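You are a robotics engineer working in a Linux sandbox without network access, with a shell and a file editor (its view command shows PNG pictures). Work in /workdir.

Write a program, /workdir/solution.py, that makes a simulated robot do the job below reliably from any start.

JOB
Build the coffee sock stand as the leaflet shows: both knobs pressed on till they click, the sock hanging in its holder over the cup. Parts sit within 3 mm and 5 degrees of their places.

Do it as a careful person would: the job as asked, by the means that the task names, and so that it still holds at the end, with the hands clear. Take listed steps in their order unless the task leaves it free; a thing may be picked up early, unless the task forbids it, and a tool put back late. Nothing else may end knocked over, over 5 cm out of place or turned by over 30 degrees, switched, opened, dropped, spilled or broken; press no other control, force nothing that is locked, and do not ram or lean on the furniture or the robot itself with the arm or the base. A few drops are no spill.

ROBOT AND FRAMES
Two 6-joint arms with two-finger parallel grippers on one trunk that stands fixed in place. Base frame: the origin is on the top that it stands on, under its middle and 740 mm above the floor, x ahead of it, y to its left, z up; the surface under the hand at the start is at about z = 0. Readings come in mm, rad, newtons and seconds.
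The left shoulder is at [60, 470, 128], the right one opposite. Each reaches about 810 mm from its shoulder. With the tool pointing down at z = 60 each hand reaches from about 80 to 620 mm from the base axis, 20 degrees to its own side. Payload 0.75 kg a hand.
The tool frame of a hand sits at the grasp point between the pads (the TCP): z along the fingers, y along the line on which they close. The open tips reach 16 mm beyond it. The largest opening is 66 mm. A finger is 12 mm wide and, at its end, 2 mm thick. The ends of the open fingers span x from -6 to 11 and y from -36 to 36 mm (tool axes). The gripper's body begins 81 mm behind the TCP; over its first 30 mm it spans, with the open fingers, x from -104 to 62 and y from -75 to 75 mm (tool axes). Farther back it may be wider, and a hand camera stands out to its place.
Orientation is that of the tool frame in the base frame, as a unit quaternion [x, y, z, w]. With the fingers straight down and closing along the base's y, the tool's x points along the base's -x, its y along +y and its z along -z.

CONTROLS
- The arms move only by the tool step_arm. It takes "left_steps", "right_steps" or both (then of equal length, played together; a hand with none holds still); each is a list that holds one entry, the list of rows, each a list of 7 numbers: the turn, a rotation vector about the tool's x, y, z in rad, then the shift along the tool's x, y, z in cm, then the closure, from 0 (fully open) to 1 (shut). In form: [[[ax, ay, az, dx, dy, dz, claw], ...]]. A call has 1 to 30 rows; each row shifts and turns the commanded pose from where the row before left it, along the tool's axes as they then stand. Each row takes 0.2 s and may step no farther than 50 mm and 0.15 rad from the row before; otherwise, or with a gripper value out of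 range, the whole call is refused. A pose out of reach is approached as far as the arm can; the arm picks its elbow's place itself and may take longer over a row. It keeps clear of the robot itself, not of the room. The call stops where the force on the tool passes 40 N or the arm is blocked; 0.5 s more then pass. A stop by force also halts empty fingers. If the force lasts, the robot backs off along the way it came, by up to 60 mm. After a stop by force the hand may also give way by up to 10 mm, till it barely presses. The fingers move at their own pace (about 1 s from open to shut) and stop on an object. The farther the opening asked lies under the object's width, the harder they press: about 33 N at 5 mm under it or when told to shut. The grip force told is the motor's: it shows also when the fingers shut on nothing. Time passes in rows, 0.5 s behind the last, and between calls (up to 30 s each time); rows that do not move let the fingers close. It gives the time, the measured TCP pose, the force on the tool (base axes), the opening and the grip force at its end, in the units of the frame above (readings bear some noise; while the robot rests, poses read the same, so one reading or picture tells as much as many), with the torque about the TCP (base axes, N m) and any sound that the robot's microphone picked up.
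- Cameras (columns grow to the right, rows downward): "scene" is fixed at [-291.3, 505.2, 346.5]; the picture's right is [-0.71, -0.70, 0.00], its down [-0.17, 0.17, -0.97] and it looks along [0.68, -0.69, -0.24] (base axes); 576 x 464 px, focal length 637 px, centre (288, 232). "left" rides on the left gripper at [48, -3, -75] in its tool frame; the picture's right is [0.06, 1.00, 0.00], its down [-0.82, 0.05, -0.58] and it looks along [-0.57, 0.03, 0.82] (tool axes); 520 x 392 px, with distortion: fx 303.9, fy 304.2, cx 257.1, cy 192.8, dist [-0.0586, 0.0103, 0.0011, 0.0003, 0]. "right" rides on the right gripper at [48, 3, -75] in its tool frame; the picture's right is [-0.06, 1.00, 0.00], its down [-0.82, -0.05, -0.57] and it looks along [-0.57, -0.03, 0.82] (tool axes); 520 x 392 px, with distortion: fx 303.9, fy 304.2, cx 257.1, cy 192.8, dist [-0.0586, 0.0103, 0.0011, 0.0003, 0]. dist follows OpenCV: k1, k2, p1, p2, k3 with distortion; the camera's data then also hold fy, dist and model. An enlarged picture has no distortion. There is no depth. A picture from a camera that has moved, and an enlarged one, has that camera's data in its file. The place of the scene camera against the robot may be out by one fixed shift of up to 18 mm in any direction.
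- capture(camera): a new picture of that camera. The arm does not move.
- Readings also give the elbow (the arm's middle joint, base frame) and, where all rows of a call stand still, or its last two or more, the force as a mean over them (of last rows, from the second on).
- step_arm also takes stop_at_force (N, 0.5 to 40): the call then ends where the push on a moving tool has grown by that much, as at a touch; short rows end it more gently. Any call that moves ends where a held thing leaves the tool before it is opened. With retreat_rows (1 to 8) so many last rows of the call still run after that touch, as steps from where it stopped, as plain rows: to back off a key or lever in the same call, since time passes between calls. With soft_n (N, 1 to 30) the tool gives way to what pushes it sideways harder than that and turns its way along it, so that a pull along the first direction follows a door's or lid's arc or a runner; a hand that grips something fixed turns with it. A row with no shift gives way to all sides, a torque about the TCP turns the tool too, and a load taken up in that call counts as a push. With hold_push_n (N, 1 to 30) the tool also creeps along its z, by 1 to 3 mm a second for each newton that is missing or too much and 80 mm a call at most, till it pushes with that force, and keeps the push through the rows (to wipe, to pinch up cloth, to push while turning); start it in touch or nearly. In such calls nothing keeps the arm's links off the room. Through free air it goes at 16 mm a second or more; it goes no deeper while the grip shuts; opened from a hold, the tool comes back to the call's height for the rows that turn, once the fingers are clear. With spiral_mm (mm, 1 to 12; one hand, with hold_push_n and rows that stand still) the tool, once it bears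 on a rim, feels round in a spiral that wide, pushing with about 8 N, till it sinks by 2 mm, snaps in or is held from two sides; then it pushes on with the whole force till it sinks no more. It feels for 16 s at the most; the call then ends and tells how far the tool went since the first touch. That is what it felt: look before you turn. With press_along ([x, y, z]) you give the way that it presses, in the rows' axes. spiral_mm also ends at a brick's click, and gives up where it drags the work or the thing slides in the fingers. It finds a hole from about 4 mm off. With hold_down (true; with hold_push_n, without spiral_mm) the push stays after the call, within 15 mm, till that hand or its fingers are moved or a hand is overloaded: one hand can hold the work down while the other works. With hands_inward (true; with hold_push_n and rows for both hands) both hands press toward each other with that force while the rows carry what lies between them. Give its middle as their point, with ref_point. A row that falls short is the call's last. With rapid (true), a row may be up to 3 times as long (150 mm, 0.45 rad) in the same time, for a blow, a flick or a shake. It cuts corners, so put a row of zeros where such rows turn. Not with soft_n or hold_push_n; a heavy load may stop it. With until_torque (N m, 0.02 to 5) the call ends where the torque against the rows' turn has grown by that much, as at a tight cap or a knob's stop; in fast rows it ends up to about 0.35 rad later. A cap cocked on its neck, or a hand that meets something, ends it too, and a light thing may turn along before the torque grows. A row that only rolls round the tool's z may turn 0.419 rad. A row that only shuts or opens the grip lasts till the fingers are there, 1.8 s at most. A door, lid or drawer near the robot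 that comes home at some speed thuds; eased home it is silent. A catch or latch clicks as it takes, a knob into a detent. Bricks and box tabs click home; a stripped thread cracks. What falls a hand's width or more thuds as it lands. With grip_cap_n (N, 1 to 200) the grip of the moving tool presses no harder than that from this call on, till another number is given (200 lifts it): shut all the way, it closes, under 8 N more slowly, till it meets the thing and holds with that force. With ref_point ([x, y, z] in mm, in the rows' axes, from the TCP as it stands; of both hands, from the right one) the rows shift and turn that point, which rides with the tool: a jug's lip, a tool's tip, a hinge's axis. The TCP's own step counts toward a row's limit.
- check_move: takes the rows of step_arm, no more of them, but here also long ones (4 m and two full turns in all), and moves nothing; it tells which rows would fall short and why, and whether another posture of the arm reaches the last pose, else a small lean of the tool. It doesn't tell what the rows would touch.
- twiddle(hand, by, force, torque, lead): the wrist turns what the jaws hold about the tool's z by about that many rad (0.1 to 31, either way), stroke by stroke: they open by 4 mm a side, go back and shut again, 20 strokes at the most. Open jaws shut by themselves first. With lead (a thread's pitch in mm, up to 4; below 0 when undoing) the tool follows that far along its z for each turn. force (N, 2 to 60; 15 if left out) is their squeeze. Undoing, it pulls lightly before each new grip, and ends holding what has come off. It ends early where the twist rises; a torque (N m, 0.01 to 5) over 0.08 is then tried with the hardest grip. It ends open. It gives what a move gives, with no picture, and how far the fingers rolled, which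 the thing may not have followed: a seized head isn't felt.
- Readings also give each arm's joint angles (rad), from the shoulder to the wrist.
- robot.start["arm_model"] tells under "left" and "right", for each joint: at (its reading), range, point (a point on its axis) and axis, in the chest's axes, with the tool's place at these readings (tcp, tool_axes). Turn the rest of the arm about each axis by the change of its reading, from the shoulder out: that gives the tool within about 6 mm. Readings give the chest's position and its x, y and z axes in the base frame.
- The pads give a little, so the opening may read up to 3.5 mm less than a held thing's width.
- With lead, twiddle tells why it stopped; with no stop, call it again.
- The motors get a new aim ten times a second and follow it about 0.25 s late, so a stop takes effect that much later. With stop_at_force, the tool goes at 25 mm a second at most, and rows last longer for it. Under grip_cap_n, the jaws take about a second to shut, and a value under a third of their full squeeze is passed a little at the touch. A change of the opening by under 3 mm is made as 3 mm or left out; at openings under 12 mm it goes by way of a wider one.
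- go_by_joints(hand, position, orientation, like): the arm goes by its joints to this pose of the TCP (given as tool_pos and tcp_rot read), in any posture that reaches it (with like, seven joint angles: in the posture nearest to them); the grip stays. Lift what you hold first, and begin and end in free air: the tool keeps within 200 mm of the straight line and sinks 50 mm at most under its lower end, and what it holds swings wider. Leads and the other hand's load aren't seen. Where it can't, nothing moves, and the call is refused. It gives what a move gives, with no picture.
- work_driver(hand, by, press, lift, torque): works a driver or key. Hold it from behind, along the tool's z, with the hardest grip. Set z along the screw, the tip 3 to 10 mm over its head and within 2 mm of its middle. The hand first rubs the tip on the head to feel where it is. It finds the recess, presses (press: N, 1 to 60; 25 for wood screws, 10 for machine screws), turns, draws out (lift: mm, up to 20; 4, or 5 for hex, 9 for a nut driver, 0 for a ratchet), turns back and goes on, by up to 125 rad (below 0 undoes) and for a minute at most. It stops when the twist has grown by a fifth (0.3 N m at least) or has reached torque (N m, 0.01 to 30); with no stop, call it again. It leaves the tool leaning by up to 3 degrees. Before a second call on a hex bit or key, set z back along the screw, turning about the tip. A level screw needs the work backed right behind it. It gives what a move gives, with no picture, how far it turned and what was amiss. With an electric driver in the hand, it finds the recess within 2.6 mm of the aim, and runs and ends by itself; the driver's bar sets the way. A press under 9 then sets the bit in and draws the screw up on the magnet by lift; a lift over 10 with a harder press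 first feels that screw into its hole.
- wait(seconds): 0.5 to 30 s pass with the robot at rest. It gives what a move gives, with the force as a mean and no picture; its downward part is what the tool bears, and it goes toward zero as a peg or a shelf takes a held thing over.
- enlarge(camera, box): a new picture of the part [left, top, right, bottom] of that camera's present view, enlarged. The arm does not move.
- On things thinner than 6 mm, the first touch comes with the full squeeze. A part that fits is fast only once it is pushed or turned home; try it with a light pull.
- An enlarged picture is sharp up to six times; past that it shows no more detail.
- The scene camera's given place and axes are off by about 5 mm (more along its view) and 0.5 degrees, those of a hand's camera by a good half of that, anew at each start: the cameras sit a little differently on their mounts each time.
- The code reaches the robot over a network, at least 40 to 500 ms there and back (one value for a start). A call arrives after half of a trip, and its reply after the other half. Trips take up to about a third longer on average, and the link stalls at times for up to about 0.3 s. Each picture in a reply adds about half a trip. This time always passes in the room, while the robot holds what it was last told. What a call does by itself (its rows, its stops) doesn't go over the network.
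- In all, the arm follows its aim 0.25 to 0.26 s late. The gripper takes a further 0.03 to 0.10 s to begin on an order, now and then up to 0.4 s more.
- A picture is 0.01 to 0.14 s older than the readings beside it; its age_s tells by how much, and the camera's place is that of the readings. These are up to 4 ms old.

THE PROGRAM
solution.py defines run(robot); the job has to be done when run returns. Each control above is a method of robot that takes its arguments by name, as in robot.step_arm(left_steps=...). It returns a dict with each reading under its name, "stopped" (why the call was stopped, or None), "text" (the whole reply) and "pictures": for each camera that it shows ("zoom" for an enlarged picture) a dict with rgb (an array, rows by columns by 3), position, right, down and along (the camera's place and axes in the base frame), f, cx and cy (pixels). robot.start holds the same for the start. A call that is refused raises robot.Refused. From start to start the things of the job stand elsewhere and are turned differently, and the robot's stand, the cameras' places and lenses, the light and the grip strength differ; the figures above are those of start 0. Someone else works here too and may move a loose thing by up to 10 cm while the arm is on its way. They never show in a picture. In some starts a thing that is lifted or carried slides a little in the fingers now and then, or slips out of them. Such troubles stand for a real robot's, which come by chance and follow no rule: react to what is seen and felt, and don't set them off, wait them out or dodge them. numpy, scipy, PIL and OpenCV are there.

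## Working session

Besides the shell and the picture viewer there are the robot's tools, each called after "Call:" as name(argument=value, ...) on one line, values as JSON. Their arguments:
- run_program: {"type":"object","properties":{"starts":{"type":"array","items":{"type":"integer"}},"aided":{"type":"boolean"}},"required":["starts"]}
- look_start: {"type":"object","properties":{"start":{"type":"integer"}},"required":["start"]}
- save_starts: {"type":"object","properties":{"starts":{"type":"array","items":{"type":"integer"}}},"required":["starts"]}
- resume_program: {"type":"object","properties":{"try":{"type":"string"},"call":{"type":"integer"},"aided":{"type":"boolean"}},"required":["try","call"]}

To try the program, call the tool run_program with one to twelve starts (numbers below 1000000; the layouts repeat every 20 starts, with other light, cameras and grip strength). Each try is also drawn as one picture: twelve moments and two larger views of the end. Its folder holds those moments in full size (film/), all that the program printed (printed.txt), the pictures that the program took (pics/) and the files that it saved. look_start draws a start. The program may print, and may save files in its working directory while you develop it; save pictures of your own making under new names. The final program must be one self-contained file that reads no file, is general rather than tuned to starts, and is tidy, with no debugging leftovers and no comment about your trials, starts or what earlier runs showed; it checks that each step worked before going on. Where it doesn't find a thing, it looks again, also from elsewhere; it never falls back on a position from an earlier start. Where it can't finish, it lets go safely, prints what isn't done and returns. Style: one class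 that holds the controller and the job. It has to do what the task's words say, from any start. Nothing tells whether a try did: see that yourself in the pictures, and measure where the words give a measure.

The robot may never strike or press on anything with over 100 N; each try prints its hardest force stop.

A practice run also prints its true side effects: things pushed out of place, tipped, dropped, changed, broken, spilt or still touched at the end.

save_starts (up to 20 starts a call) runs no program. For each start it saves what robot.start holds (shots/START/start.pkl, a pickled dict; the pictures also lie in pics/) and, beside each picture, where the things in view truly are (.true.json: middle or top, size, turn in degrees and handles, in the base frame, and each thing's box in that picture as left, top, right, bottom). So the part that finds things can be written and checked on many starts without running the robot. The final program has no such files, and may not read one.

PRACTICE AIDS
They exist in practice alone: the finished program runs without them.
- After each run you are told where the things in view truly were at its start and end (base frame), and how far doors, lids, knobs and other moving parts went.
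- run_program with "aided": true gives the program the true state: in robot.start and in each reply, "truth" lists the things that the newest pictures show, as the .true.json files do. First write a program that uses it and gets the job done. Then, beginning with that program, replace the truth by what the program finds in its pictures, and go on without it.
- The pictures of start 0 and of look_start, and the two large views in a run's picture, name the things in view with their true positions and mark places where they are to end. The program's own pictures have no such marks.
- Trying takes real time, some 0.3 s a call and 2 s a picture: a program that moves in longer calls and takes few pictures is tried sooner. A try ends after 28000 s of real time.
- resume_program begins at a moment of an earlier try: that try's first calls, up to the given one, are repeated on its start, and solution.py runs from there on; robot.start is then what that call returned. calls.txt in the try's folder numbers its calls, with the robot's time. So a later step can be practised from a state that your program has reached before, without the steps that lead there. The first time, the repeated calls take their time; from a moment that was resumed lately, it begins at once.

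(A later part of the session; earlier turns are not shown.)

```bash
cd /workdir/work; cat src/60_find.py src/25_parts.py harness.py x_all.py x_res.py mk.sh lg.sh sm.sh res.sh
```

```text
    # ----- finding -----

    def room(self, thing, frame):
        """How far a thing would be from all others if it stood there."""
        points = carry(frame, thing.skin)
        return min(distances(shape, place, points).min() for shape, place in self.bodies([thing, *self.arms]))

    def crowding(self, thing, points):
        """The share of these points that lie in or close to other things."""
        return np.mean(np.min([distances(shape, place, points) for shape, place in self.bodies([thing])], 0) < 3)

    def level(self, thing, frame, margin=0.0):
        """The height of the floor under a thing standing there; nan if it straddles a board's edge."""
        points = carry(frame, thing.skin)
        foot = points[points[:, 2] < points[:, 2].min() + 2] * [1, 1, 0] + UP * BOARD_TOP / 2
        gaps = np.min([distances(board.shape, board.pose, foot) for board in self.boards], 0)
        return BOARD_TOP if gaps.max() < -0.8 * margin else 0.0 if gaps.min() > margin else np.nan

    def lay(self, thing):
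        """Takes a thing to rest on the floor beneath it, if that is how it was seen."""
        level, rest = self.level(thing, thing.pose), thing.rest
        frame = turned(thing.pose, turn_between(thing.pose[:3, :3] @ rest.pose[2, :3], UP), thing.pose[:3, 3])
        frame[2, 3] = level + rest.pose[2, 3]
        if np.abs(carry(frame, thing.skin) - self.outline(thing)).max() < 7 + rest.play:
            self.suppose(thing, frame, slack=5, height=rest.play, lean=0.5 * rest.play, spin=4)

    def spot(self, arm, thing, picture, middle, radius):
        """Searches a whole picture for a thing, and tests the likeliest places in enlarged ones."""
        view, others = make_view(picture, self.tool(arm) @ arm.mount), self.bodies([thing])
        tries = [each for rest in thing.rests for each in search_shape(view, thing, rest, others, middle, radius)]
        tested, on_table = [], thing is self.base or bool(thing.carries)
        for each in sorted(tries, key=lambda each: -each.score):
            if each.score < 0.14 or len(tested) == 4:
                break
            frame, points = each.pose, carry(each.pose, thing.skin)
            if (any(np.abs(points - earlier).max() < 25 for earlier in tested)
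                    or exposure(view, each.rest.sketch or thing.shape, frame, others) < 0.7
                    or not on_table and self.crowding(thing, points) > 0.2):
                continue
            tested.append(points)
            if each.rest.sketch:
                points = np.vstack([carry(frame @ pose(yaw=yaw), thing.skin) for yaw in range(0, 360, 45)])
            elif fit_shape([view], thing.shape, frame, others, 8, 5, 12).support < 0.4:
                continue
            enlarged = self.picture(arm, around(points, 20))
            if each.rest.sketch:
                frame = turn_to_handle(make_view(enlarged, view.frame), thing, frame, others)
            if on_table:
                self.suppose(thing, shifted(frame, -BOARD_TOP / 2 * UP), slack=40)
            else:
                self.suppose(thing, frame, slack=40, height=5 + each.rest.play, lean=each.rest.play)
            thing.score = each.score
            if self.measure(arm, thing, [enlarged], 0.5, new=True):
                thing.found, thing.rest = True, each.rest
                return

    def find(self, things, near=None):
        """Looks over the table from one place after another till these things are found."""
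        patch = np.array([(x, y, 0) for x in range(-150, 151, 50) for y in range(-150, 151, 50)])
        places = [(self.left, (300, -20, 0)), (self.left, (300, 190, 0)),
                  (self.right, (300, -290, 0)), (self.right, (300, -40, 0))]
        if near is not None:
            places.insert(0, (self.nearer(near), near * [1, 1, 0]))
        for aside, dip in ((0, 65), (40, 55), (-40, 55)):
            for arm, place in places:
                self.park(self.other(arm))
                self.take_view(arm, place + patch, (), 400, dip, aside)
                picture = self.picture(arm)
                for thing in things:
                    carried = [each.pose[:3, 3] for each in thing.carries if each.found]
                    if not thing.found and len(carried) == len(thing.carries):
                        self.spot(arm, thing, picture, *((np.mean(carried, 0), 140) if carried else (place, 230)))
                if all(thing.found for thing in things):
                    return
        raise RuntimeError("not found: " + ", ".join(thing.name for thing in things if not thing.found))

    def locate(self, thing):
        """Has a close look at a thing that lies loose, and searches for it if it is not there."""
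        for aside in (0, 45, -45, 0):
            if not thing.found:
                self.find([thing], thing.pose[:3, 3])
                self.lay(thing)
            arm = self.nearer(thing.pose[:3, 3])
            self.park(self.other(arm))
            self.take_view(arm, self.outline(thing), [thing], 230 if thing is not self.base else 280, 55, aside)
            thing.found = self.look(arm, thing)
            if thing.found:
                return
        raise RuntimeError(f"the {thing.name} is not seen well")

    def survey(self):
        """Finds the kit, then lets both hands look at the base, which tells how their joints read."""
        for arm in self.arms:
            self.measure_fingers(arm, arm.lens)
            self.glide(arm, shifted(self.tool(arm), 40 * UP - 50 * direction(np.degrees(arm.read[0]))))
            self.park(arm)
        self.find([self.base, *self.posts, self.cup, *self.knobs, self.holder, self.sock, *self.boards])
        for board in self.boards:
            quarters = [board.pose @ pose(yaw=yaw) for yaw in range(0, 360, 90)]
            frame = min(quarters, key=lambda frame: sum(
                np.linalg.norm(carry(frame, board.places) - each.pose[:3, 3], axis=1).min() for each in board.carries))
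            board.obstacle = [Bag(**{**vars(part), "frame": inverse(board.pose) @ frame @ part.frame})
                              for part in board.fittings]
        farthest = max(self.outline(thing)[:, 0].max() for thing in (self.base, *self.boards))
        self.fixtures.append((LEAFLET, pose((farthest + 15, 0, 0))))
        self.ground = TABLE
        for arm in self.arms[::-1]:
            self.park(self.other(arm))
            for aside in (-35, 35):
                self.take_view(arm, self.outline(self.base), [self.base], 270, 55, aside)
                picture = self.picture(arm)
                self.measure_fingers(arm, picture)
                self.follow(arm, self.base, [picture])
        for thing in (*self.posts, self.cup, *self.knobs, self.holder, self.sock):
            self.lay(thing)
        self.posts.sort(key=lambda post: abs(post.pose[1, 3] - self.base.pose[1, 3]))

# The kit. Each part's origin is in the middle of the face that it rests on when built in.
SPAN = 75.0             # from the middle of the base or the holder to a hole
BASE_TOP = 30.0
POST_SHOULDER = 175.0
PIN = 25.0
TENON = 18.0
HOLDER_THICK = 12.0
BOARD_TOP = 10.0
HANDLE_TURN = -65.0     # how the leaflet turns both handles from the line of the posts


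def band(radius, low, high, paint):
    return [(radius, low - 0.01, paint), (radius + 0.2, low, paint), (radius + 0.2, high, paint),
            (radius, high + 0.01, ORANGE)]


POST = [lathe([(0, -TENON, ORANGE), (5.4, -TENON, ORANGE), (6.9, 1.7 - TENON, ORANGE), (6.9, 0, ORANGE)]),
        lathe([(0, 0, ORANGE), (13, 0, ORANGE), *band(13, 7, 14.1, BLUE), (13, 19.3, ORANGE), (9.7, 27.6, ORANGE),
               (12.5, 51, ORANGE), *band(12.5, 84.4, 91.6, YELLOW), (12.5, 124, ORANGE), (9.7, 147.4, ORANGE),
               (13, 155.8, ORANGE), *band(13, 161.3, 168.4, BLUE), (13, 175, ORANGE), (0, 175, ORANGE)]),
        lathe([(5.8, 175, ORANGE), (5.8, 197, ORANGE), (4, 200, ORANGE), (0, 200, ORANGE)])]
BASE = [block((-99.5, -59.4, 1.5), (99.5, 59.4, BASE_TOP), (BROWN, SIDE, BROWN), [(-SPAN, 0, 7.1), (SPAN, 0, 7.1)]),
        lathe([(38.15, 30, YELLOW), (38.15, 35.4, YELLOW), (37.5, 36.1, YELLOW), (31.6, 36.1, YELLOW),
               (30.4, 34.9, YELLOW), (30.4, 30, YELLOW)]),
        *(lathe([(7.1, 30, DARK), (7.1, 10, DARK), (0, 10, DARK)], pose((x, 0, 0))) for x in (-SPAN, SPAN))]
HOLDER = [lathe([(34.1, 0.2, ORANGE), (48.6, 0.2, ORANGE), (48.6, 11.3, ORANGE), (48.1, 11.8, ORANGE),
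                 (35.6, 11.8, ORANGE), (34.1, 10.3, ORANGE), (34.1, 0.2, ORANGE)]),
          block((44, -16.4, 0.2), (93.5, 16.4, 11.8), ORANGE, [(SPAN, 0, 7)]),
          block((-93.5, -16.4, 0.2), (-44, 16.4, 11.8), ORANGE, [(-SPAN, 0, 7)]),
          *(lathe([(7, 11.8, NONE), (7, 0.2, NONE)], pose((x, 0, 0))) for x in (-SPAN, SPAN))]
KNOB = [lathe([(0, 0, RED), (13, 0, RED), (13, 15, RED), (12, 22.1, RED), (8.2, 25.5, RED), (0, 27.3, RED)])]
EAR = [(28, 0, 49.9), (41, 0, 48.1), (51, 0, 45.3), (57.5, 0, 38.2), (59, 0, 30.6),
       (57.5, 0, 23), (51, 0, 16), (41, 0, 13.1), (28, 0, 11.4)]
CUP = [lathe([(0, 0, ENAMEL), (26, 0, ENAMEL), (29, 3, ENAMEL), (29, 57.2, ENAMEL), (28.2, 58, ENAMEL),
              (26.5, 58, ENAMEL), (26, 57.4, LINING), (26, 3, LINING), (0, 3, LINING)]),
       *(rod(a, b, 5.1, ENAMEL) for a, b in zip(EAR, EAR[1:]))]
SOCK = [lathe([(0, -97, CLOTH), (4.6, -97, CLOTH), (11.2, -89.5, CLOTH), (24.9, -53.6, CLOTH), (28.9, 0.7, LINING),
               (28.4, 0.7, LINING), (22.9, -53.6, LINING), (0, -90, LINING)]),
        lathe([(28.9, 0.7, CLOTH), (39.3, 0.7, CLOTH), (39.7, 1.1, CLOTH), (39.7, 2.8, CLOTH), (38.3, 4.2, CLOTH),
               (31.2, 4.2, CLOTH), (28.9, 0.8, LINING), (28.9, 0.7, LINING)]),
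        lathe([(0, 0, ORANGE), (5.9, 0, ORANGE), (6.9, 1, ORANGE), (7, 48.7, ORANGE), (6, 49.7, ORANGE), (0, 49.7, ORANGE)],
              pose((55.4, 0, 10.7), turn([0, np.pi / 2, 0])))]
SOCK_MOUTH = [lathe([(0, 1, NONE), (39.7, 1, CLOTH), (39.7, 3, CLOTH), (27, 3, SHADOW), (0, 3, SHADOW)])]

# What the parts come on, and the room.
SOCKET_PLACES = [(-55, 60, 30), (20, 60, 30)]
RAILS_PLACE, CAN_PLACE = (0, -55, 20), (-45, 60, 110)
SOCKETS = [lathe([(13.8, -20, TAN), (13.8, 0, TAN), (0, 0, TAN)], pose(place)) for place in SOCKET_PLACES]
RAILS = [block(np.add(RAILS_PLACE, (x - 7, -32, -10)), np.add(RAILS_PLACE, (x + 7, 32, 0)), TAN) for x in (-58, 58)]
CAN = [lathe([(37.5, -100, STEEL), (37.5, 0, STEEL), (35, 0, STEEL), (35, -100, STEEL)], pose(CAN_PLACE))]
POST_BOARD = [block((-100, -100, 0), (100, 100, BOARD_TOP), BOARD)]
SOCK_BOARD = [block((-110, -110, 0), (110, 110, BOARD_TOP), BOARD)]
TABLE = [block((-500, -900, -50), (1000, 900, 0), NONE)]
UNSEEN = [block((-500, -900, -50), (1000, 900, 50), NONE), block((160, -380, 0), (1000, 380, 235), NONE)]
MAST = [rod((0, 0, 0), (0, 0, 900), 50, NONE)]
LEAFLET = [block((0, -500, 0), (250, 500, 280), NONE, taper=((120, -500), (250, 500)))]

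# The gripper, in tool axes.
OPEN_WIDTH = 66.0
PALM = [block((-20, -75, -112), (20, 75, -81), GREY), block((-34, -75, -114), (34, 75, -100), GREY),
        block((-36, -18, -150), (20, 18, -114), GREY), block((20, -12, -95), (63, 12, -73), GREY),
        block((-107, -22, -150), (-36, 22, -103), GREY)]


def fingers(width):
    def span(side, inner, outer):
        return sorted([side * (width / 2 + inner), side * (width / 2 + outer)])

    tips, roots = [], []
    for side in (-1, 1):
        (a, b), (c, d) = span(side, 7, 29), span(side, -0.5, 1)
        tips.append(block((-26.9, a, -50), (22.1, b, 16), GREY, taper=((-1.3, c), (8.7, d))))
        roots.append(block((-28, a, -81), (28, b, -50), GREY, edges=False))
    return tips + roots


def grasp(point, axes, bite, cost=0.0):
    """A hold with the finger tips reaching bite mm past this point of a part."""
    return Bag(pose=pose(point, axes) @ pose((-2.5, 0, bite - 16)), cost=cost)


def rest(height, mark, yaws, tipped=(0, 0, 0), play=1.0, sketch=None):
    """A way to rest on a floor, give or take play mm; mark is a point that shows the thing's own paint."""
    return Bag(pose=pose(height * UP, turn(np.radians(tipped))), mark=mark, yaws=yaws, play=play, sketch=sketch)


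AROUND = range(0, 360, 15)
HALF_ROUND = range(0, 180, 12)

# paint: the one to search for; width: the opening on the part; opening: the one to go for it;
# near: how far short of its hold the finger tips are still clear of it; lift: how far it has to rise
# to come free; entry: how far over its place it has to be lined up; spins: the turns after which
# it looks the same.
KINDS = {
    "post board": Bag(shape=POST_BOARD, paint=BOARD, rests=[rest(0, (0, 0, 10), range(0, 90, 10))],
                      fittings=SOCKETS, places=SOCKET_PLACES),
    "sock board": Bag(shape=SOCK_BOARD, paint=BOARD, rests=[rest(0, (0, 0, 10), range(0, 90, 10))],
                      fittings=RAILS + CAN, places=[RAILS_PLACE, CAN_PLACE]),
    "base": Bag(shape=BASE, paint=YELLOW, rests=[rest(0, (34, 0, 36), HALF_ROUND)],
                width=7.5, opening=28.0, near=14.0, lift=5.0, entry=0.0, spins=(0, 180),
                grasps=[grasp(34.3 * direction(a) + 33 * UP, tool_axes(a + side, 90), 2.5)
                        for a in AROUND for side in (-90, 90)]),
    "post": Bag(shape=POST, paint=YELLOW, rests=[rest(20, (0, 0, 88), [0])],
                width=26.0, opening=50.0, near=22.0, lift=43.0, entry=TENON, spins=AROUND,
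                grasps=[grasp(165 * UP, tool_axes(a, dip), 9, abs(dip - 55) / 30)
                        for a in AROUND for dip in (70, 55, 40, 25)]),
    "cup": Bag(shape=CUP, paint=ENAMEL, handle=CUP[1:], rests=[rest(0, (0, 0, 45), [0], sketch=CUP[:1])],
               width=3.0, opening=20.0, near=20.0, lift=35.0, entry=6.0, spins=(0,),
               grasps=[grasp(27.5 * direction(a) + 52 * UP, tool_axes(a + side, dip), 8)
                       for a in range(30, 331, 10) for side in (-90, 90) for dip in (48, 55, 70, 90)]),
    "holder": Bag(shape=HOLDER, paint=ORANGE, rests=[rest(7, (55, 0, 12), HALF_ROUND, play=4)],
                  width=14.5, opening=34.0, near=22.0, lift=30.0, entry=PIN, spins=(0, 180),
                  grasps=[grasp(41.4 * direction(a + half) + 6 * UP, tool_axes(a + side, dip), bite, (7 - bite) / 2)
                          for a in (38, 55, 72, 90, 108, 125, 142) for half in (0, 180) for side in (-90, 90)
                          for dip in (105, 90, 75, 60, 45) for bite in (7, 2)]),
    "knob": Bag(shape=KNOB, paint=RED, rests=[rest(0, (0, 0, 18), [0])],
                width=26.0, opening=44.0, near=25.0, lift=30.0, entry=PIN - HOLDER_THICK, spins=AROUND,
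                grasps=[grasp(10 * UP, tool_axes(a, dip), 4, abs(dip - 60) / 40)
                        for a in AROUND for dip in (90, 75, 60, 45)]),
    "sock": Bag(shape=SOCK, paint=CLOTH, handle=SOCK[2:],
                rests=[rest(100, (0, 0, 3), [0], play=2, sketch=SOCK_MOUTH)],
                width=12.5, opening=36.0, near=22.0, lift=125.0, entry=4.0, spins=(0,),
                grasps=[grasp((69, 0, 11.2), turn([np.radians(roll), 0, 0]) @ tool_axes(a, dip), 9, abs(roll) / 60)
                        for a in (0, 180) for dip in (50, 65, 80, 95, 110) for roll in range(-45, 46, 15)]),
}



# ======================= development harness =======================
import sys, pickle, time, traceback, json
np.set_printoptions(precision=1,suppress=True,linewidth=220)
LOG=open('log.txt','w',buffering=1)
def P(*a): print(*a,file=LOG)
def truth_poses(things):
    out={}
    for t in things or []:
        if 'size' not in t: continue
        c=np.array(t['centre'],float); n=t['name']; y=t['yaw']
        if n=='sock stand base': out['base']=pose(c-[0,0,18],yaw=y)
        if n=='turned post': out.setdefault('posts',[]).append(pose(c-[0,0,91],yaw=y))
        if n=='post knob': out.setdefault('knobs',[]).append(pose(c-[0,0,13.8],yaw=y))
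        if n=='sock holder': out['holder']=pose(c-[0,0,6],yaw=y)
        if n=='little enamel cup': out['cup']=pose(c-[0,0,29]-18.5*direction(y),yaw=y)
        if n=='coffee sock': out['sock']=pose(c+[0,0,39]-33.5*direction(y),yaw=y)
        if n=='post board': out['pboard']=pose(c*[1,1,0],yaw=y)
        if n=='sock board': out['sboard']=pose(c*[1,1,0],yaw=y)
    return out
def fmt(T): return '(%.1f %.1f %.1f) y%.1f t%.1f'%(*T[:3,3],yaw_of(T),tilt_of(T))
class Spy:
    def __init__(s,robot): s.r=robot; s.start=robot.start; s.n=0; s.truth=robot.start.get('truth')
    def __getattr__(s,name):
        if name=='Refused': return s.r.Refused
        def call(**kw):
            r=getattr(s.r,name)(**kw); s.n+=1
            if r.get('truth'): s.truth=r['truth']
            return r
        return call
class Dev(StandBuilder):
    keep=True
    def __init__(s,robot): s.kept=[]; s.sent=[]; super().__init__(Spy(robot))
    def measure(s,arm,thing,pictures,*a,**k):
        t=time.time(); before=s.where(thing); d=s.doubt(arm,thing); ok=super().measure(arm,thing,pictures,*a,**k); f=s.fit
        tr=[ (x['centre'],x['yaw'],x['tilt']) for x in s.robot.truth or [] if thing.name.split()[0] in x['name'] and 'size' in x and 'board' not in x['name'] and np.linalg.norm(np.array(x['centre'][:2])-s.where(thing)[:2,3])<45 and (thing.name.split()[0]!='post' or 'knob' not in x['name']) and (thing.name!='sock' or 'coffee' in x['name'])]
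        off=getattr(f,'off',np.zeros(6))
        P('#%d %s %s %s s%.2f n%d sl%.0f su%.0f'%(s.robot.n,arm.name[0].upper(),thing.name,'ok' if ok else 'FAIL',f.support,f.count,d.slack,getattr(f,'surprise',-1)),np.degrees(off[:3]),off[3:],'->',fmt(s.where(thing)),*['T(%d %d %d %d %d)'%(*c,y,tl) for c,y,tl in tr])
        ims=[]
        for v in f.views:
            im=np.ascontiguousarray(v.rgb[:,:,::-1].clip(0,255).astype('uint8')); i=0
            for e in getattr(f,'found',[]):
                n=len(e.pixels)
                if e.view is v:
                    for p,g in zip(e.pixels,f.good[i:i+n]): cv2.circle(im,tuple((p*16).astype(int)),10,(0,255,0) if g else (255,0,255),-1,cv2.LINE_AA,4)
                i+=n
            ims.append(im)
        cv2.imwrite('m%03d_%s_%s.jpg'%(s.robot.n,arm.name[0],thing.name.replace(' ','')),np.hstack(ims))
        if s.keep: s.kept.append(dict(read={a.name:a.read for a in s.arms},n=s.robot.n,arm=arm.name,name=thing.name,pics=pictures,cam=f.views[0].frame,before=before,fit=f.pose,after=s.where(thing),ok=ok,support=f.support,tool={a.name:s.tool(a) for a in s.arms},width={a.name:a.width for a in s.arms},held=bool(thing.arm)))
        return ok
    def send(s,arm,aims,**o):
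        try: super().send(arm,aims,**o)
        finally:
            r=s.reply; s.sent.append((arm.name,arm.aim.copy(),arm.read.copy(),arm.force.copy(),r[arm.name+'_wrist_torque'],chain(arm,arm.read)))
            if not getattr(s,'told',0) and 'click' in r['text']: s.told=1; P(r['text'])
            extra=[(k,v) for k,v in r.items() if not k.startswith(('left','right','chest','time','truth','pictures','text','stopped'))]
            P('  #%d t%.0f %s %d %s'%(s.robot.n,r['time_s'],arm.name[0],len(aims),'<'.join([f.name for f in traceback.extract_stack()[::-1] if f.name not in('send','steer')][:1])),s.tool(arm)[:3,3],'lag',((arm.aim-arm.read)*1000).round().astype(int),'F',arm.force.round().astype(int),'w',arm.width,extra or '',o or '','STOP '+str(r['stopped']) if r['stopped'] else '')
    def spot(s,arm,thing,picture,*a):
        t=time.time(); s.views=getattr(s,'views',[])
        if not any(v['pic'] is picture for v in s.views):
            s.views.append(dict(pic=picture,arm=arm.name,n=s.robot.n,cam=s.tool(arm)@arm.mount,tool={a.name:s.tool(a) for a in s.arms},width={a.name:a.width for a in s.arms})); cv2.imwrite('v%03d.png'%s.robot.n,picture['rgb'][:,:,::-1])
        thing.score=0; super().spot(arm,thing,picture,*a); P('SPOT',thing.name,thing.found,'score %.2f %.1fs'%(thing.score,time.time()-t))
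    def misfit(s,thing,seat):
        m=super().misfit(thing,seat); off=carry(s.where(thing),seat.keys)-carry(s.place(seat),seat.keys)
        P('MISFIT',thing.name,{k:round(float(v),1) for k,v in vars(m).items()},off.ravel()); return m
    def plan(s,thing,*a,**k):
        t=time.time(); p=super().plan(thing,*a,**k)
        if traceback.extract_stack()[-2].name=='stop_over': return p
        if p.cost<np.inf:
            d=lambda T:'az %.0f dip %.0f'%(heading(T[:3,2]),np.degrees(np.arcsin(-T[2,2])))
            P('PLAN',thing.name,p.arm.name,'cost %.1f'%p.cost,d(a[0]@p.hold),arm_angles(p.arm,a[0]@p.hold),d(p.goal@p.hold),arm_angles(p.arm,p.goal@p.hold),'%.1fs'%(time.time()-t))
        else: P('PLAN',thing.name,'none','%.1fs'%(time.time()-t))
        return p
    def persist(s,thing,step,*a):
        s.save(sum(bool(t.seat) for t in s.things)); super().persist(thing,step,*a)
    def recover(s):
        P('TROUBLE',traceback.format_exc().strip().split('\n')[-1],[f.name for f in traceback.extract_tb(sys.exc_info()[2])][1:]); super().recover()
    def save(s,tag):
        d={k:v for k,v in vars(s).items() if k not in('robot','kept','sent','fit','reply','views')}
        pickle.dump(d,open('state_%s.pkl'%tag,'wb')); P('=== SAVED',tag,'call',s.robot.n)
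    def state(s):
        for a in s.arms: P(a.name,'offset',np.degrees(a.offset),'wob',np.degrees(a.wobble),'sh',a.shoulder,'mount',a.mount[:3,3])
        for t in s.things: P('   ',t.name,fmt(s.where(t)))
    def finish(s):
        s.state()
        pickle.dump(s.sent,open('sent.pkl','wb')); pickle.dump(getattr(s,'views',[]),open('views.pkl','wb'))
        if s.keep: pickle.dump(s.kept,open('kept.pkl','wb'))
def run(robot):
    s=Dev(robot)
    try: s.build()
    except Exception: P(traceback.format_exc()); print(traceback.format_exc()[-150:])
    s.finish()
def restore(robot,path):
    s=Dev.__new__(Dev); s.kept=[]; s.sent=[]; s.robot=Spy(robot)
    vars(s).update(pickle.load(open(path,'rb')))
    s.robot.n=CALL; s.heard=''
    for t in s.things:
        if t.name in KINDS: vars(t).update(vars(KINDS[t.name])); t.skin=skin(t.shape)
    s.steps=s.seats()
    for t,seat in s.steps:
        if t.seat: t.seat=seat
    s.note(robot.start)
    return s
def run(robot):
    s=restore(robot,STATE)
    try:
        for i,(t,seat) in enumerate(s.steps):
            if not t.seat:
                s.save(i); s.install(t,seat)
    except Exception: P(traceback.format_exc()); print(traceback.format_exc()[-400:])
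    s.finish()
cd /workdir/work; cat src/*.py harness.py "$@" > ../solution.py; python -c "compile(open('/workdir/solution.py').read(),'s','exec')"
# usage: lg.sh RUN [from-pattern]  -> condensed log
d=$(ls -d /workdir/runs/$1* | tail -1); grep -v '^  #' $d/log.txt | sed -E 's/ su-1 \[0\. 0\. 0\.\] \[0\. 0\. 0\.\]//; s/'"'"'//g' | cut -c1-${W:-165}
# usage: sm.sh RUN -> short summary per start
for d in /workdir/runs/$1*; do echo "== $(basename $d) $(grep -c '^#.*FAIL' $d/log.txt) fails, last $(grep '^  #' $d/log.txt | tail -1 | awk '{print $1,$2}'), saved $(grep SAVED $d/log.txt | awk '{printf "%s:%s ",$3,$5}')"; grep -E "TROUBLE|^[A-Za-z]*Error|STOP" $d/log.txt | cut -c1-170 | head -${N:-8}; done
# usage: res.sh RUN TAG
cd /workdir/work
c=$(grep "=== SAVED $2 " ../runs/$1/log.txt | tail -1 | awk '{print $NF}')
echo "STATE='/workdir/runs/$1/state_$2.pkl'; CALL=$c" > x_tmp.py
sh mk.sh x_tmp.py ${3:-x_res.py}; echo call $c
```

```bash
cd /workdir/work; cat src/10_geom.py src/20_shapes.py fake.py; ls /workdir/runs/024_start20 | head -30
```

```text
from itertools import combinations
from types import SimpleNamespace as Bag

import cv2
import numpy as np
from scipy.linalg import block_diag
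from scipy.spatial.transform import Rotation

# ---------------------------------------------------------------------------
# Poses: 4 x 4 matrices, in mm
# ---------------------------------------------------------------------------

UP = np.array([0.0, 0.0, 1.0])


def unit(v):
    return v / np.maximum(np.linalg.norm(v, axis=-1, keepdims=True), 1e-12)


def turn(vector):
    return cv2.Rodrigues(np.asarray(vector, float))[0]


def turn_vector(matrix):
    return Rotation.from_matrix(matrix[:3, :3]).as_rotvec()


def pose(place=(0, 0, 0), axes=None, yaw=0.0):
    result = np.eye(4)
    result[:3, :3] = turn(UP * np.radians(yaw)) if axes is None else axes
    result[:3, 3] = place
    return result


def inverse(frame):
    return pose(-frame[:3, :3].T @ frame[:3, 3], frame[:3, :3].T)


def carry(frame, points):
    return np.asarray(points, float) @ frame[:3, :3].T + frame[:3, 3]


def shifted(frame, shift):
    return pose(frame[:3, 3] + shift, frame[:3, :3])


def turned(frame, vector, pivot):
    spin = turn(vector)
    return pose(pivot + spin @ (frame[:3, 3] - pivot), spin @ frame[:3, :3])


def wrap(degrees, period=360.0):
    return (degrees + period / 2) % period - period / 2


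def heading(vector):
    return np.degrees(np.arctan2(vector[1], vector[0]))


def yaw_of(frame):
    return heading(frame[:3, 0])


def tilt_of(frame):
    return np.degrees(np.arccos(np.clip(frame[2, 2], -1, 1)))


def turn_between(a, b):
    """The shortest turn that takes direction a to direction b."""
    axis = np.cross(a, b)
    return unit(axis) * np.arctan2(np.linalg.norm(axis), a @ b)


def upright(frame):
    return turned(frame, turn_between(frame[:3, 2], UP), frame[:3, 3])


def around(points, radius):
    return (np.reshape(points, (-1, 1, 3)) + radius * np.vstack([np.eye(3), -np.eye(3)])).reshape(-1, 3)


def direction(azimuth, dip=0.0):
    a, d = np.radians([azimuth, dip])
    return np.array([np.cos(a) * np.cos(d), np.sin(a) * np.cos(d), -np.sin(d)])


def tool_axes(azimuth, dip):
    """Fingers pointing along the azimuth and dipping so far, closing level."""
    y, z = direction(azimuth + 90), direction(azimuth, dip)
    return np.column_stack([np.cross(y, z), y, z])


# ---------------------------------------------------------------------------
# Shapes: unions of turned profiles and drilled blocks, with a paint on each face
# ---------------------------------------------------------------------------

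(NONE, ORANGE, BLUE, YELLOW, BROWN, SIDE, DARK, RED, CLOTH, ENAMEL, LINING, STEEL, BOARD,
 BLACK, TAN, GREY, SHADOW) = range(17)


def lathe(rows, frame=None, edges=True):
    """Rows are (radius, height, paint of the face up to the next row), the solid to the left."""
    rows = np.array(rows, float)
    return Bag(kind="lathe", r=rows[:, 0], z=rows[:, 1], paint=rows[:-1, 2].astype(int),
               frame=np.eye(4) if frame is None else frame, edges=edges)


def block(low, high, paints, holes=(), edges=True, taper=None):
    """Paints are those of the faces across x, y and z; holes are (x, y, radius).
    With taper, the top face spans that ((x, y), (x, y)) instead."""
    ends = np.array([low, high], float)
    spans = (ends, ends if taper is None else np.array(taper, float))
    corners = np.array([[[(spans[k][i, 0], spans[k][j, 1], ends[k, 2]) for k in (0, 1)]
                         for j in (0, 1)] for i in (0, 1)])
    faces = np.array([np.take(corners, side, axis) for axis in range(3) for side in (0, 1)])
    middles = faces.mean((1, 2))
    normals = unit(np.cross(faces[:, 1, 1] - faces[:, 0, 0], faces[:, 1, 0] - faces[:, 0, 1]))
    normals *= np.sign(np.sum(normals * (middles - middles.mean(0)), 1))[:, None]
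    return Bag(kind="block", corners=corners, normals=normals, levels=np.sum(normals * middles, 1),
               paint=np.repeat(np.broadcast_to(paints, 3), 2), holes=holes, frame=np.eye(4), edges=edges)


def rod(start, end, radius, paint, edges=True):
    start, end = np.array(start, float), np.array(end, float)
    length = np.linalg.norm(end - start)
    frame = pose(start, turn(turn_between(UP, unit(end - start))))
    return lathe([(0, 0, paint), (radius, 0, paint), (radius, length, paint), (0, length, paint)],
                 frame, edges)


def cast_lathe(part, eye, rays):
    r0, r1, z0, z1 = part.r[:-1], part.r[1:], part.z[:-1], part.z[1:]
    flat = np.abs(z1 - z0) < 1e-6
    slope = (r1 - r0) / np.where(flat, 1, z1 - z0)
    dx, dy, dz = rays[:, 0:1], rays[:, 1:2], rays[:, 2:3] + 1e-12
    at_eye = r0 + slope * (eye[2] - z0)
    a = dx * dx + dy * dy - (slope * dz) ** 2 + 1e-12
    b = eye[0] * dx + eye[1] * dy - at_eye * slope * dz
    square = b * b - a * (eye[0] ** 2 + eye[1] ** 2 - at_eye ** 2)
    root = np.sqrt(np.maximum(square, 0))
    depth = (z0 - eye[2]) / dz
    out = np.hypot(eye[0] + depth * dx, eye[1] + depth * dy)
    depth = np.where(flat & (depth > 0) & ((out - r0) * (out - r1) <= 0), depth, np.inf)
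    for t in ((-b - root) / a, (-b + root) / a):
        z = eye[2] + t * dz
        hit = ~flat & (square > 0) & (t > 0) & ((z - z0) * (z - z1) <= 0)
        depth = np.where(hit, np.minimum(depth, t), depth)
    return depth.min(1), part.paint[depth.argmin(1)]


def cast_block(part, eye, rays):
    slope = rays @ part.normals.T + 1e-12
    t = (part.levels - part.normals @ eye) / slope
    near = np.where(slope < 0, t, -1e6)
    depth, face = near.max(1), near.argmax(1)
    hit = (depth < np.where(slope > 0, t, np.inf).min(1)) & (depth > 0)
    spot = eye + depth[:, None] * rays
    for x, y, radius in part.holes:
        hit &= np.hypot(spot[:, 0] - x, spot[:, 1] - y) > radius
    return np.where(hit, depth, np.inf), part.paint[face]


def cast(bodies, eye, rays):
    """Depth and paint of what each ray meets first among the (shape, pose) pairs."""
    depth, paint = np.full(len(rays), np.inf), np.full(len(rays), NONE)
    for shape, frame in bodies:
        for part in shape:
            back = inverse(frame @ part.frame)
            caster = cast_lathe if part.kind == "lathe" else cast_block
            d, p = caster(part, carry(back, eye), rays @ back[:3, :3].T)
            nearer = d < depth
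            depth, paint = np.where(nearer, d, depth), np.where(nearer, p, paint)
    return depth, paint


def lathe_edges(part, eye, gap):
    points, tangents = [], []
    faces = unit(np.column_stack([np.diff(part.z), -np.diff(part.r)]))
    away, bearing = np.hypot(eye[0], eye[1]), np.arctan2(eye[1], eye[0])
    for i, (r, z) in enumerate(zip(part.r, part.z)):
        if r < 0.5:
            continue
        angle = np.linspace(0, 2 * np.pi, int(np.clip(2 * np.pi * r / gap, 16, 160)), False)
        beside = [j for j in (i - 1, i) if 0 <= j < len(faces)]
        facing = np.array([faces[j, 0] * (away * np.cos(angle - bearing) - r)
                           + faces[j, 1] * (eye[2] - z) > 0 for j in beside])
        if len(beside) == 2:
            painted = part.paint[i - 1] != part.paint[i]
            angle = angle[facing.any(0) if painted else facing[0] != facing[1]]
        points.append(np.column_stack([r * np.cos(angle), r * np.sin(angle), z + 0 * angle]))
        tangents.append(np.column_stack([-np.sin(angle), np.cos(angle), 0 * angle]))
    for j, (out, up) in enumerate(faces):
        length = np.hypot(part.r[j + 1] - part.r[j], part.z[j + 1] - part.z[j])
        cosine = (out * part.r[j] - up * (eye[2] - part.z[j])) / (out * away + 1e-9)
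        if out < 0.05 or abs(cosine) >= 1 or length < 1:
            continue
        count = int(np.ceil(length / gap))
        share = (np.arange(count)[:, None] + 0.5) / count
        for angle in bearing + np.arccos(cosine) * np.array([-1, 1]):
            a, b = (np.array([part.r[k] * np.cos(angle), part.r[k] * np.sin(angle), part.z[k]])
                    for k in (j, j + 1))
            points.append(a + share * (b - a))
            tangents.append(np.tile(unit(b - a), (count, 1)))
    return np.vstack(points), np.vstack(tangents)


def block_edges(part, eye, gap):
    points, tangents = [np.zeros((0, 3))], [np.zeros((0, 3))]
    facing = (part.normals @ eye > part.levels).reshape(3, 2)
    for axis, u, v in ((0, 1, 2), (1, 2, 0), (2, 0, 1)):
        for i, j in ((0, 0), (0, 1), (1, 0), (1, 1)):
            if facing[u, i] or facing[v, j]:
                a, b = part.corners.transpose(u, v, axis, 3)[i, j]
                count = int(np.ceil(np.linalg.norm(b - a) / (1.5 * gap)))
                points.append(np.linspace(a, b, 2 * count + 1)[1::2])
                tangents.append(np.tile(unit(b - a), (count, 1)))
    return np.vstack(points), np.vstack(tangents)


def shape_edges(shape, frame, eye, gap):
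    """Points and tangents on the outlines and paint borders of a shape, as seen from the eye."""
    points, tangents = [], []
    for part in shape:
        if part.edges:
            place = frame @ part.frame
            finder = lathe_edges if part.kind == "lathe" else block_edges
            p, t = finder(part, carry(inverse(place), eye), gap)
            points.append(carry(place, p))
            tangents.append(t @ place[:3, :3].T)
    return np.vstack(points), np.vstack(tangents)


def skin(shape, gap=12.0):
    """Points spread over the surface of a shape."""
    points = []
    for part in shape:
        if part.kind == "block":
            shares = [np.linspace(0, 1, 2 + int(size // gap)) for size in np.ptp(part.corners, axis=(0, 1, 2))]
            grid = np.stack(np.meshgrid(*shares), -1).reshape(-1, 3)
            grid = grid[np.any(grid % 1 == 0, 1)]
            local = np.einsum("ni,nj,nk,ijkc->nc", *(np.column_stack([1 - g, g]) for g in grid.T), part.corners)
        else:
            along = np.cumsum([0, *np.hypot(np.diff(part.r), np.diff(part.z))])
            stops = np.linspace(0, along[-1], 2 + int(along[-1] // (gap / 2)))
            local = np.array([(r * np.cos(a), r * np.sin(a), z)
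                              for r, z in zip(np.interp(stops, along, part.r), np.interp(stops, along, part.z))
                              for a in np.linspace(0, 2 * np.pi, 1 + int(2 * np.pi * r // gap), False) + z])
        points.append(carry(part.frame, local))
    return np.vstack(points)


def distances(shape, frame, points):
    """How far each point at least is from a shape; a turned part counts as its enclosing tube."""
    nearest = np.full(len(points), np.inf)
    for part in shape:
        local = carry(inverse(frame @ part.frame), points)
        if part.kind == "block":
            away = (part.normals @ local.T - part.levels[:, None]).max(0)
        else:
            r, z = np.hypot(local[:, 0], local[:, 1]), local[:, 2]
            away = np.max([r - part.r.max(), (part.r.min() or -np.inf) - r,
                           z - part.z.max(), part.z.min() - z], 0)
        nearest = np.minimum(nearest, away)
    return nearest


"""offline stand-in: python fake.py LAYOUT [event ...]  (runs /workdir/solution.py in /tmp/fk<LAYOUT>)"""
import os,sys,pickle,json,glob,numpy as np,cv2
n=int(sys.argv[1]); EV=sys.argv[2:]
os.makedirs(f'/tmp/fk{n}',exist_ok=True); os.chdir(f'/tmp/fk{n}'); os.system('rm -f *')
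G={'__name__':'sol'}; exec(compile(open('/workdir/solution.py').read(),'/workdir/solution.py','exec'),G)
from types import SimpleNamespace as Bag
g=Bag(**G)
exec(open('/workdir/work/dev.py').read().split('def truth_poses')[1].join(['def truth_poses','']),dict(G,json=json),L:={})
def truth():
    th={}
    for cam in ['scene','left','right']:
        for t in json.load(open(f'/workdir/shots/{n%20}/pics/000_{cam}.true.json'))['things']: th[(t['name'],tuple(t.get('centre',[0])))]=t
    return list(th.values())
def col(p):
    r,b,lo,hi=g.TINTS[p][:4]; m=(lo+hi)/2; gg=m-(r+b)/3
    return np.exp([gg+r,gg,gg+b])-12
COL=np.array([col(p) for p in range(17)]); COL[0]=(95,62,38); COL[g.GREY]=(38,33,30); COL[g.LINING]=(70,60,50)
class Robot:
    class Refused(Exception): pass
    def __init__(s):
        s.start=pickle.load(open(f'/workdir/shots/{n%20}/start.pkl','rb')); s.start['truth']=truth(); T=L['truth_poses'](s.start['truth'])
        s.rng=np.random.default_rng(n); s.t=0; s.calls=0; s.heard=None
        mk=lambda name,f: Bag(name=name,kind=g.KINDS[name],shape=g.KINDS[name].shape,pose=f,arm=None)
        s.things=[mk('base',T['base']),*[mk('post',p) for p in T['posts']],*[mk('knob',p) for p in T['knobs']],mk('cup',T['cup']),mk('holder',T['holder']),mk('sock',T['sock'])]
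        s.fixed=[(g.POST_BOARD+g.SOCKETS,T['pboard']),(g.SOCK_BOARD+g.RAILS+g.CAN,T['sboard'])]
        s.arms={h:g.make_arm(s.start,h) for h in g.HANDS}
        for h,a in s.arms.items():
            a.read=a.zero+a.sense*np.array(s.start[h+'_joint angles'])[g.JOINTS]; a.off=s.rng.normal(0,0.7*g.OFFSET); a.width=66.; a.cmd=g.chain(a,a.read).tool; a.lens=s.start['pictures'][h]; a.load=None
            a.mount=g.inverse(g.pose(s.start[h+'_tool_pos'],g.Rotation.from_quat(s.start[h+'_tcp_rot']).as_matrix()))@g.camera_pose(a.lens); a.side=np.zeros(6)
        s.start['pictures']={h:{**a.lens,'rgb':s.render(a,a.lens)['rgb']} for h,a in s.arms.items()}
    def tool(s,a): return g.chain(a,a.read+a.off).tool
    def render(s,a,lens):
        v=g.camera_view(lens,s.tool(a)@a.mount); W,H=v.size; px=np.stack(np.meshgrid(np.arange(W),np.arange(H)),-1).astype(float)
        rays=g.rays_at(v,px).reshape(H,W,3); D=np.full((H,W),np.inf); Pn=np.zeros((H,W),int)
        for shape,f in s.fixed+[(t.shape,t.pose) for t in s.things]+[(g.fingers(b.width)+(g.PALM if b is not a else []),s.tool(b)) for b in s.arms.values()]:
            for part in shape:
                if not hasattr(part,'sk'): part.sk=g.skin([part],8)
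                q=g.project(v,g.carry(f,part.sk)); lo=np.clip(q.min(0)-8,0,v.size).astype(int); hi=np.clip(q.max(0)+8,0,v.size).astype(int)
                if (hi<=lo).any(): continue
                sl=(slice(lo[1],hi[1]),slice(lo[0],hi[0])); d,p=g.cast([([part],f)],v.eye,rays[sl].reshape(-1,3)); d=d.reshape(D[sl].shape); m=d<D[sl]
                D[sl][m]=d[m]; Pn[sl][m]=p.reshape(m.shape)[m]
        return {**lens,'rgb':(cv2.GaussianBlur(COL[Pn],(0,0),0.7)+s.rng.normal(0,1.5,(H,W,3))).clip(0,255).astype('uint8')}
    def reply(s,stopped=None,**k):
        s.calls+=1; r=dict(time_s=s.t,stopped=stopped,text='',**k)
        if s.heard: r['heard'],s.heard=s.heard,None
        for h,a in s.arms.items():
            q=np.zeros(7); q[g.JOINTS]=(a.read-a.zero)*a.sense
            r.update({h+'_joint angles':q,h+'_gripper_width':a.width,h+'_contact_force':[0,0,0],h+'_wrist_torque':[0,0,0],h+'_gripper_force':0})
        return r
    def capture(s,camera): a=s.arms[camera]; return s.reply(pictures={camera:s.render(a,a.lens)})
    def enlarge(s,camera,box):
        a=s.arms[camera]; k=520/(box[2]-box[0]); l=a.lens
        return s.reply(pictures={'zoom':s.render(a,dict(rgb=l['rgb'],f=l['f']*k,cx=(l['cx']-box[0])*k,cy=(l['cy']-box[1])*k))})
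    def event(s,a):
        for e in list(EV):
            kind,name,*arg=e.split(':')
            for t in [t for t in s.things if t.name==name]:
                if kind=='move' and not a.load and np.linalg.norm((s.tool(a)-t.pose)[:3,3])<float(arg[2]):
                    t.pose=g.shifted(t.pose,(float(arg[0]),float(arg[1]),0)); EV.remove(e); print('EVENT',e,s.calls); return
                if kind in('drop','slide') and a.load is t and t.pose[2,3]>t.z0+float(arg[0]):
                    EV.remove(e); print('EVENT',e,s.calls)
                    if kind=='slide': t.held=g.pose((0,0,4))@g.pose(axes=g.turn([0,np.radians(float(arg[1])),0]))@t.held; return
                    r=t.kind.rests[int(arg[1])]; p=t.pose[:3,3]*[1,1,0]; on=min(g.distances(sh[:1],f,p[None]+[0,0,5])[0] for sh,f in s.fixed)<0
                    t.pose=g.pose(p+[0,0,10*on],yaw=s.rng.uniform(0,360))@r.pose; a.load=None; a.width=0; return 'the held thing left the tool'
    def step_arm(s,**k):
        (h,rows),=[(key[:-6],v[0]) for key,v in k.items() if key.endswith('_steps')]; a=s.arms[h]; assert len(rows)<=30
        for r in rows:
            assert np.linalg.norm(r[:3])<=0.15 and np.linalg.norm(r[3:6])<=5,r
            a.cmd=a.cmd@g.pose(np.array(r[3:6])*10,g.turn(r[:3])); aim=g.arm_angles(a,a.cmd); old=a.read; a.read=np.clip(a.read,aim-g.FRICTION,aim+g.FRICTION); s.t+=0.2
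            want=66*(1-r[6]); T=s.tool(a)
            if a.load and want>a.width:
                t,a.load=a.load,None; t.pose=g.upright(t.pose) if g.tilt_of(t.pose)<20 else t.pose
                if t.name=='base': t.pose[2,3]=0
            if not a.load and want<1 and a.width>1:
                for t in s.things:
                    d=[np.linalg.norm(g.carry(t.pose@hh.pose,(2.5,0,10))-g.carry(T,(2.5,0,10))) for hh in t.kind.grasps]
                    if min(d)<7: a.load=t; t.held=g.inverse(T)@t.pose; t.z0=t.pose[2,3]; a.width=t.kind.width-0.5; break
            if not a.load: a.width=want
            else:
                t=a.load; new=T@t.held; b=s.things[0].pose; loc=g.carry(g.inverse(b),new[:3,3]); over=abs(loc[0])<100 and abs(loc[1])<30
                floor={'post':30,'cup':30,'holder':205,'knob':217,'sock':217}.get(t.name,-9) if over else -9
                if new[2,3]<floor and new[2,3]<t.pose[2,3]:
                    if t.name=='knob': s.heard='snap'
                    a.read=old
                else: t.pose=new
            if (why:=s.event(a)): a.cmd=g.chain(a,a.read).tool; return s.reply(why)
        return s.reply()
R=Robot(); G['run'](R); b=R.things[0].pose
print('calls',R.calls,'time',round(R.t),'base',b[:3,3].round(),round(g.yaw_of(b)))
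for t in R.things[1:]: o=g.inverse(b)@t.pose; print(' ',t.name,o[:3,3].round(1),round(g.yaw_of(o)),round(g.tilt_of(o),1),end=';')
calls.txt
film
film.png
kept.pkl
log.txt
m000_l_fingers.jpg
m002_r_fingers.jpg
m007_l_base.jpg
m008_l_post.jpg
m009_l_post.jpg
m010_l_cup.jpg
m011_l_sock.jpg
m012_l_sock.jpg
m013_l_sock.jpg
m014_l_sock.jpg
m017_l_knob.jpg
m018_l_knob.jpg
m019_l_sock.jpg
m020_l_postboard.jpg
m024_r_holder.jpg
m025_r_sock.jpg
m026_r_sockboard.jpg
m028_r_base.jpg
m028_r_fingers.jpg
m030_r_base.jpg
m030_r_fingers.jpg
m033_l_base.jpg
m033_l_fingers.jpg
m035_l_base.jpg
m035_l_fingers.jpg
```

```bash
cd /workdir/runs/024_start20; grep -n "PLAN holder" log.txt; awk '/PLAN holder/{f=1} f' log.txt | head -40 | cut -c1-200; head -5 calls.txt | cut -c1-300
```

```text
405:PLAN holder right cost 0.2 az 29 dip 90 [ 0.6 -1.8  2.5 -0.   0.9  1.8] az 37 dip 90 [ 1.  -1.3  1.3 -0.   1.6  0.4] 0.2s
PLAN holder right cost 0.2 az 29 dip 90 [ 0.6 -1.8  2.5 -0.   0.9  1.8] az 37 dip 90 [ 1.  -1.3  1.3 -0.   1.6  0.4] 0.2s
  #334 t631 r 7 set_width [ 179.6 -391.7  145. ] lag [-9  3 -4 -4  8 -3] F [1 0 2] w 33.8   
  #335 t636 r 24 travel [ 195.5 -368.2   92.7] lag [ 0 14 -2 -4 11  1] F [ 0 -2  4] w 33.8   
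#336 R holder ok s0.78 n292 sl8 su5 [0.7 0.5 0.3] [-0.8 -1.4  0.3] -> (232.1 -352.0 19.0) y93.2 t0.5 T(236 -350 26 -86 0)
  #337 t639 r 4 glide [ 194.8 -368.6   59.2] lag [-1  6  5 -5  7  6] F [-1  1  4] w 33.8   
#338 R holder ok s0.77 n273 sl4 su2 [ 0.2 -0.2  0.2] [ 0.3 -0.8  0.1] -> (232.3 -352.6 19.1) y93.2 t0.5 T(236 -350 26 -86 0)
  #339 t642 r 2 settle [ 194.6 -369.6   55.7] lag [ 0  6  5 -9 10  6] F [0 1 3] w 33.8   
  #340 t643 r 5 glide [ 194.4 -369.8   35.9] lag [ -2   5   6 -10   8   6] F [1 0 4] w 33.8   
  #341 t645 r 2 settle [ 194.  -370.3   33.6] lag [ -3  10   1 -12  13   9] F [0 1 5] w 33.8   
  #342 t648 r 7 set_width [ 194.  -370.7   33.3] lag [ -3   8   1 -10  13   2] F [1 0 5] w 13.6   
  #343 t649 r 3 relax [ 194.5 -370.    32.9] lag [-2  6  1 -5  8  4] F [0 0 4] w 13.6   
  #344 t651 r 5 glide [ 193.8 -369.7   61. ] lag [-10 -11 -13  -1  19 -13] F [ 1 -1 -6] w 13.6   
#345 R holder ok s0.68 n177 sl9 su1 [-0.1 -1.1 -2.4] [ 0.1 -1.3  0.4] -> (231.8 -354.0 47.7) y90.4 t1.7 T(235 -351 55 -88 1)
  #347 t655 r 31 travel [ 160.9 -393.7   88.6] lag [  395   891 -1407   -18   555 -1504] F [5 1 0] w 13.6   
#348 R holder ok s0.82 n191 sl3 su0 [ 0.1 -0.2  0.1] [ 0.   0.1 -0. ] -> (198.9 -377.5 75.7) y90.9 t2.3 T(203 -375 83 -88 2)
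  #349 t659 l 7 set_width [221.  309.7 333.3] lag [ 2 -6 12  1 -6  7] F [ 3 -4  3] w 0.0   
  #350 t662 l 13 travel [196.8  32.3 294.8] lag [  4  10  11 -15 -14  10] F [1 0 4] w 0.0   
#351 L post ok s0.86 n158 sl10 su14 [ 3.2  0.7 -0.4] [ 0.8  1.7 -4.6] -> (307.1 -80.1 29.9) y-69.2 t0.9 T(307 -75 121 -160 0)
#351 L post ok s0.87 n148 sl6 su9 [-1.1 -0.6  0.1] [ 1.2 -1.7  3.9] -> (166.3 -129.9 30.9) y-41.0 t0.3 T(166 -126 121 -132 0)
  #354 t681 r 72 glide [ 358.3 -335.8   33.4] lag [ 1033   870 -2172   -88  1308  -845] F [-4 -6  5] w 13.4   
#355 R holder FAIL s0.00 n0 sl2 su-1 [0. 0. 0.] [0. 0. 0.] -> (330.6 -304.5 22.0) y-161.3 t4.6 T(334 -300 29 17 4)
#355 R holder FAIL s0.00 n0 sl19 su-1 [0. 0. 0.] [0. 0. 0.] -> (330.6 -304.5 22.0) y-161.3 t4.6 T(334 -300 29 17 4)
#356 L post ok s0.81 n149 sl3 su6 [1.2 1.1 0.2] [-0.4 -0.5 -2.5] -> (307.2 -79.5 29.4) y-70.5 t1.0 T(307 -75 121 -160 0)
#356 L post ok s0.94 n160 sl4 su6 [-1.2 -0.3 -0. ] [1.  1.  2.6] -> (166.4 -130.1 31.0) y-41.0 t0.6 T(166 -126 121 -132 0)
#356 L holder FAIL s0.56 n65 sl7 su65 [ 1.8 -4.2 -1.9] [ 3.6 -2.9  2.2] -> (330.6 -304.4 21.9) y-161.3 t4.7 T(334 -300 29 17 4)
#356 L holder FAIL s0.57 n66 sl19 su-1 [0. 0. 0.] [0. 0. 0.] -> (330.6 -304.4 21.9) y-161.3 t4.7 T(334 -300 29 17 4)
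  #358 t693 r 41 settle [297.7 -52.2 115.8] lag [ 1110   312 -1283  -259  1159  -703] F [ -8 -14  -3] w 13.1   
  #361 t707 r 69 settle [170.9  45.5 182. ] lag [ 1225    64 -1120 -1594  1564 -1628] F [6 0 2] w 13.0   
  #363 t709 r 46 settle [170.9  45.7 182. ] lag [ 1110    64 -1505 -2005  2499 -2305] F [6 0 1] w 13.0   
  #365 t712 r 46 settle [166.   47.4 178.1] lag [  989    60 -1899 -2418  3438 -2977] F [4 5 4] w 13.0   
  #367 t714 r 46 settle [166.   47.4 178.1] lag [  872    60 -2297 -2831  4389 -3638] F [4 5 4] w 13.0   
  #369 t717 r 46 settle [172.8  66.  166.8] lag [  748    -8 -2577 -3207  5381 -4262] F [ 1 -2  0] w 13.1   
  #371 t721 r 47 settle [211.2  89.3 143.3] lag [  591   -83 -2891 -3285  6527 -4776] F [4 6 8] w 13.6   
  #373 t724 r 53 settle [212.6  90.  139.9] lag [  432   -85 -3420 -3407  7746 -5419] F [ 2 -3  4] w 13.8 [('the right forearm leant on something, up to 7 N', '')]  
  #374 t725 r 53 settle [215.5  88.9 140.2] lag [0 0 0 0 0 0] F [4 5 5] w 13.8 [('the right forearm leant on something, up to 7 N', ''), ('stops so far', 1)]  STOP stopped in row 1 (right hand): the a
TROUBLE RuntimeError: the right arm was stopped: stopped in row 1 (right hand): the arm was blocked (forearm on the other arm); the commanded pose is now the measured one ['install', 'seat_load', 'set
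  #375 t726 l 3 relax [194.7  33.3 291.6] lag [  2   8   5  -6 -10   8] F [ 0  2 -1] w 0.0 [('stops so far', 1)]  
  #376 t728 l 15 travel [193.2  35.2 304.7] lag [ 511 -335   16  -41  926   38] F [ -2  10 -10] w 0.0 [('the right forearm leant on something, up to 4 N', ''), ('stops so far', 1)]  
  #377 t730 r 3 relax [215.8  88.9 141. ] lag [ 2  0  2 -5  0  0] F [1 1 2] w 13.8 [('the right forearm leant on something, up to 4 N', ''), ('stops so far', 1)]  
#378 R holder FAIL s0.14 n32 sl3 su-1 [0. 0. 0.] [0. 0. 0.] -> (209.6 131.2 134.1) y163.1 t17.0 T(210 128 148 -17 52)
1 2.0 s step_arm
2 5.5 s step_arm
3 7.8 s step_arm
4 11.2 s step_arm
5 14.2 s step_arm
```

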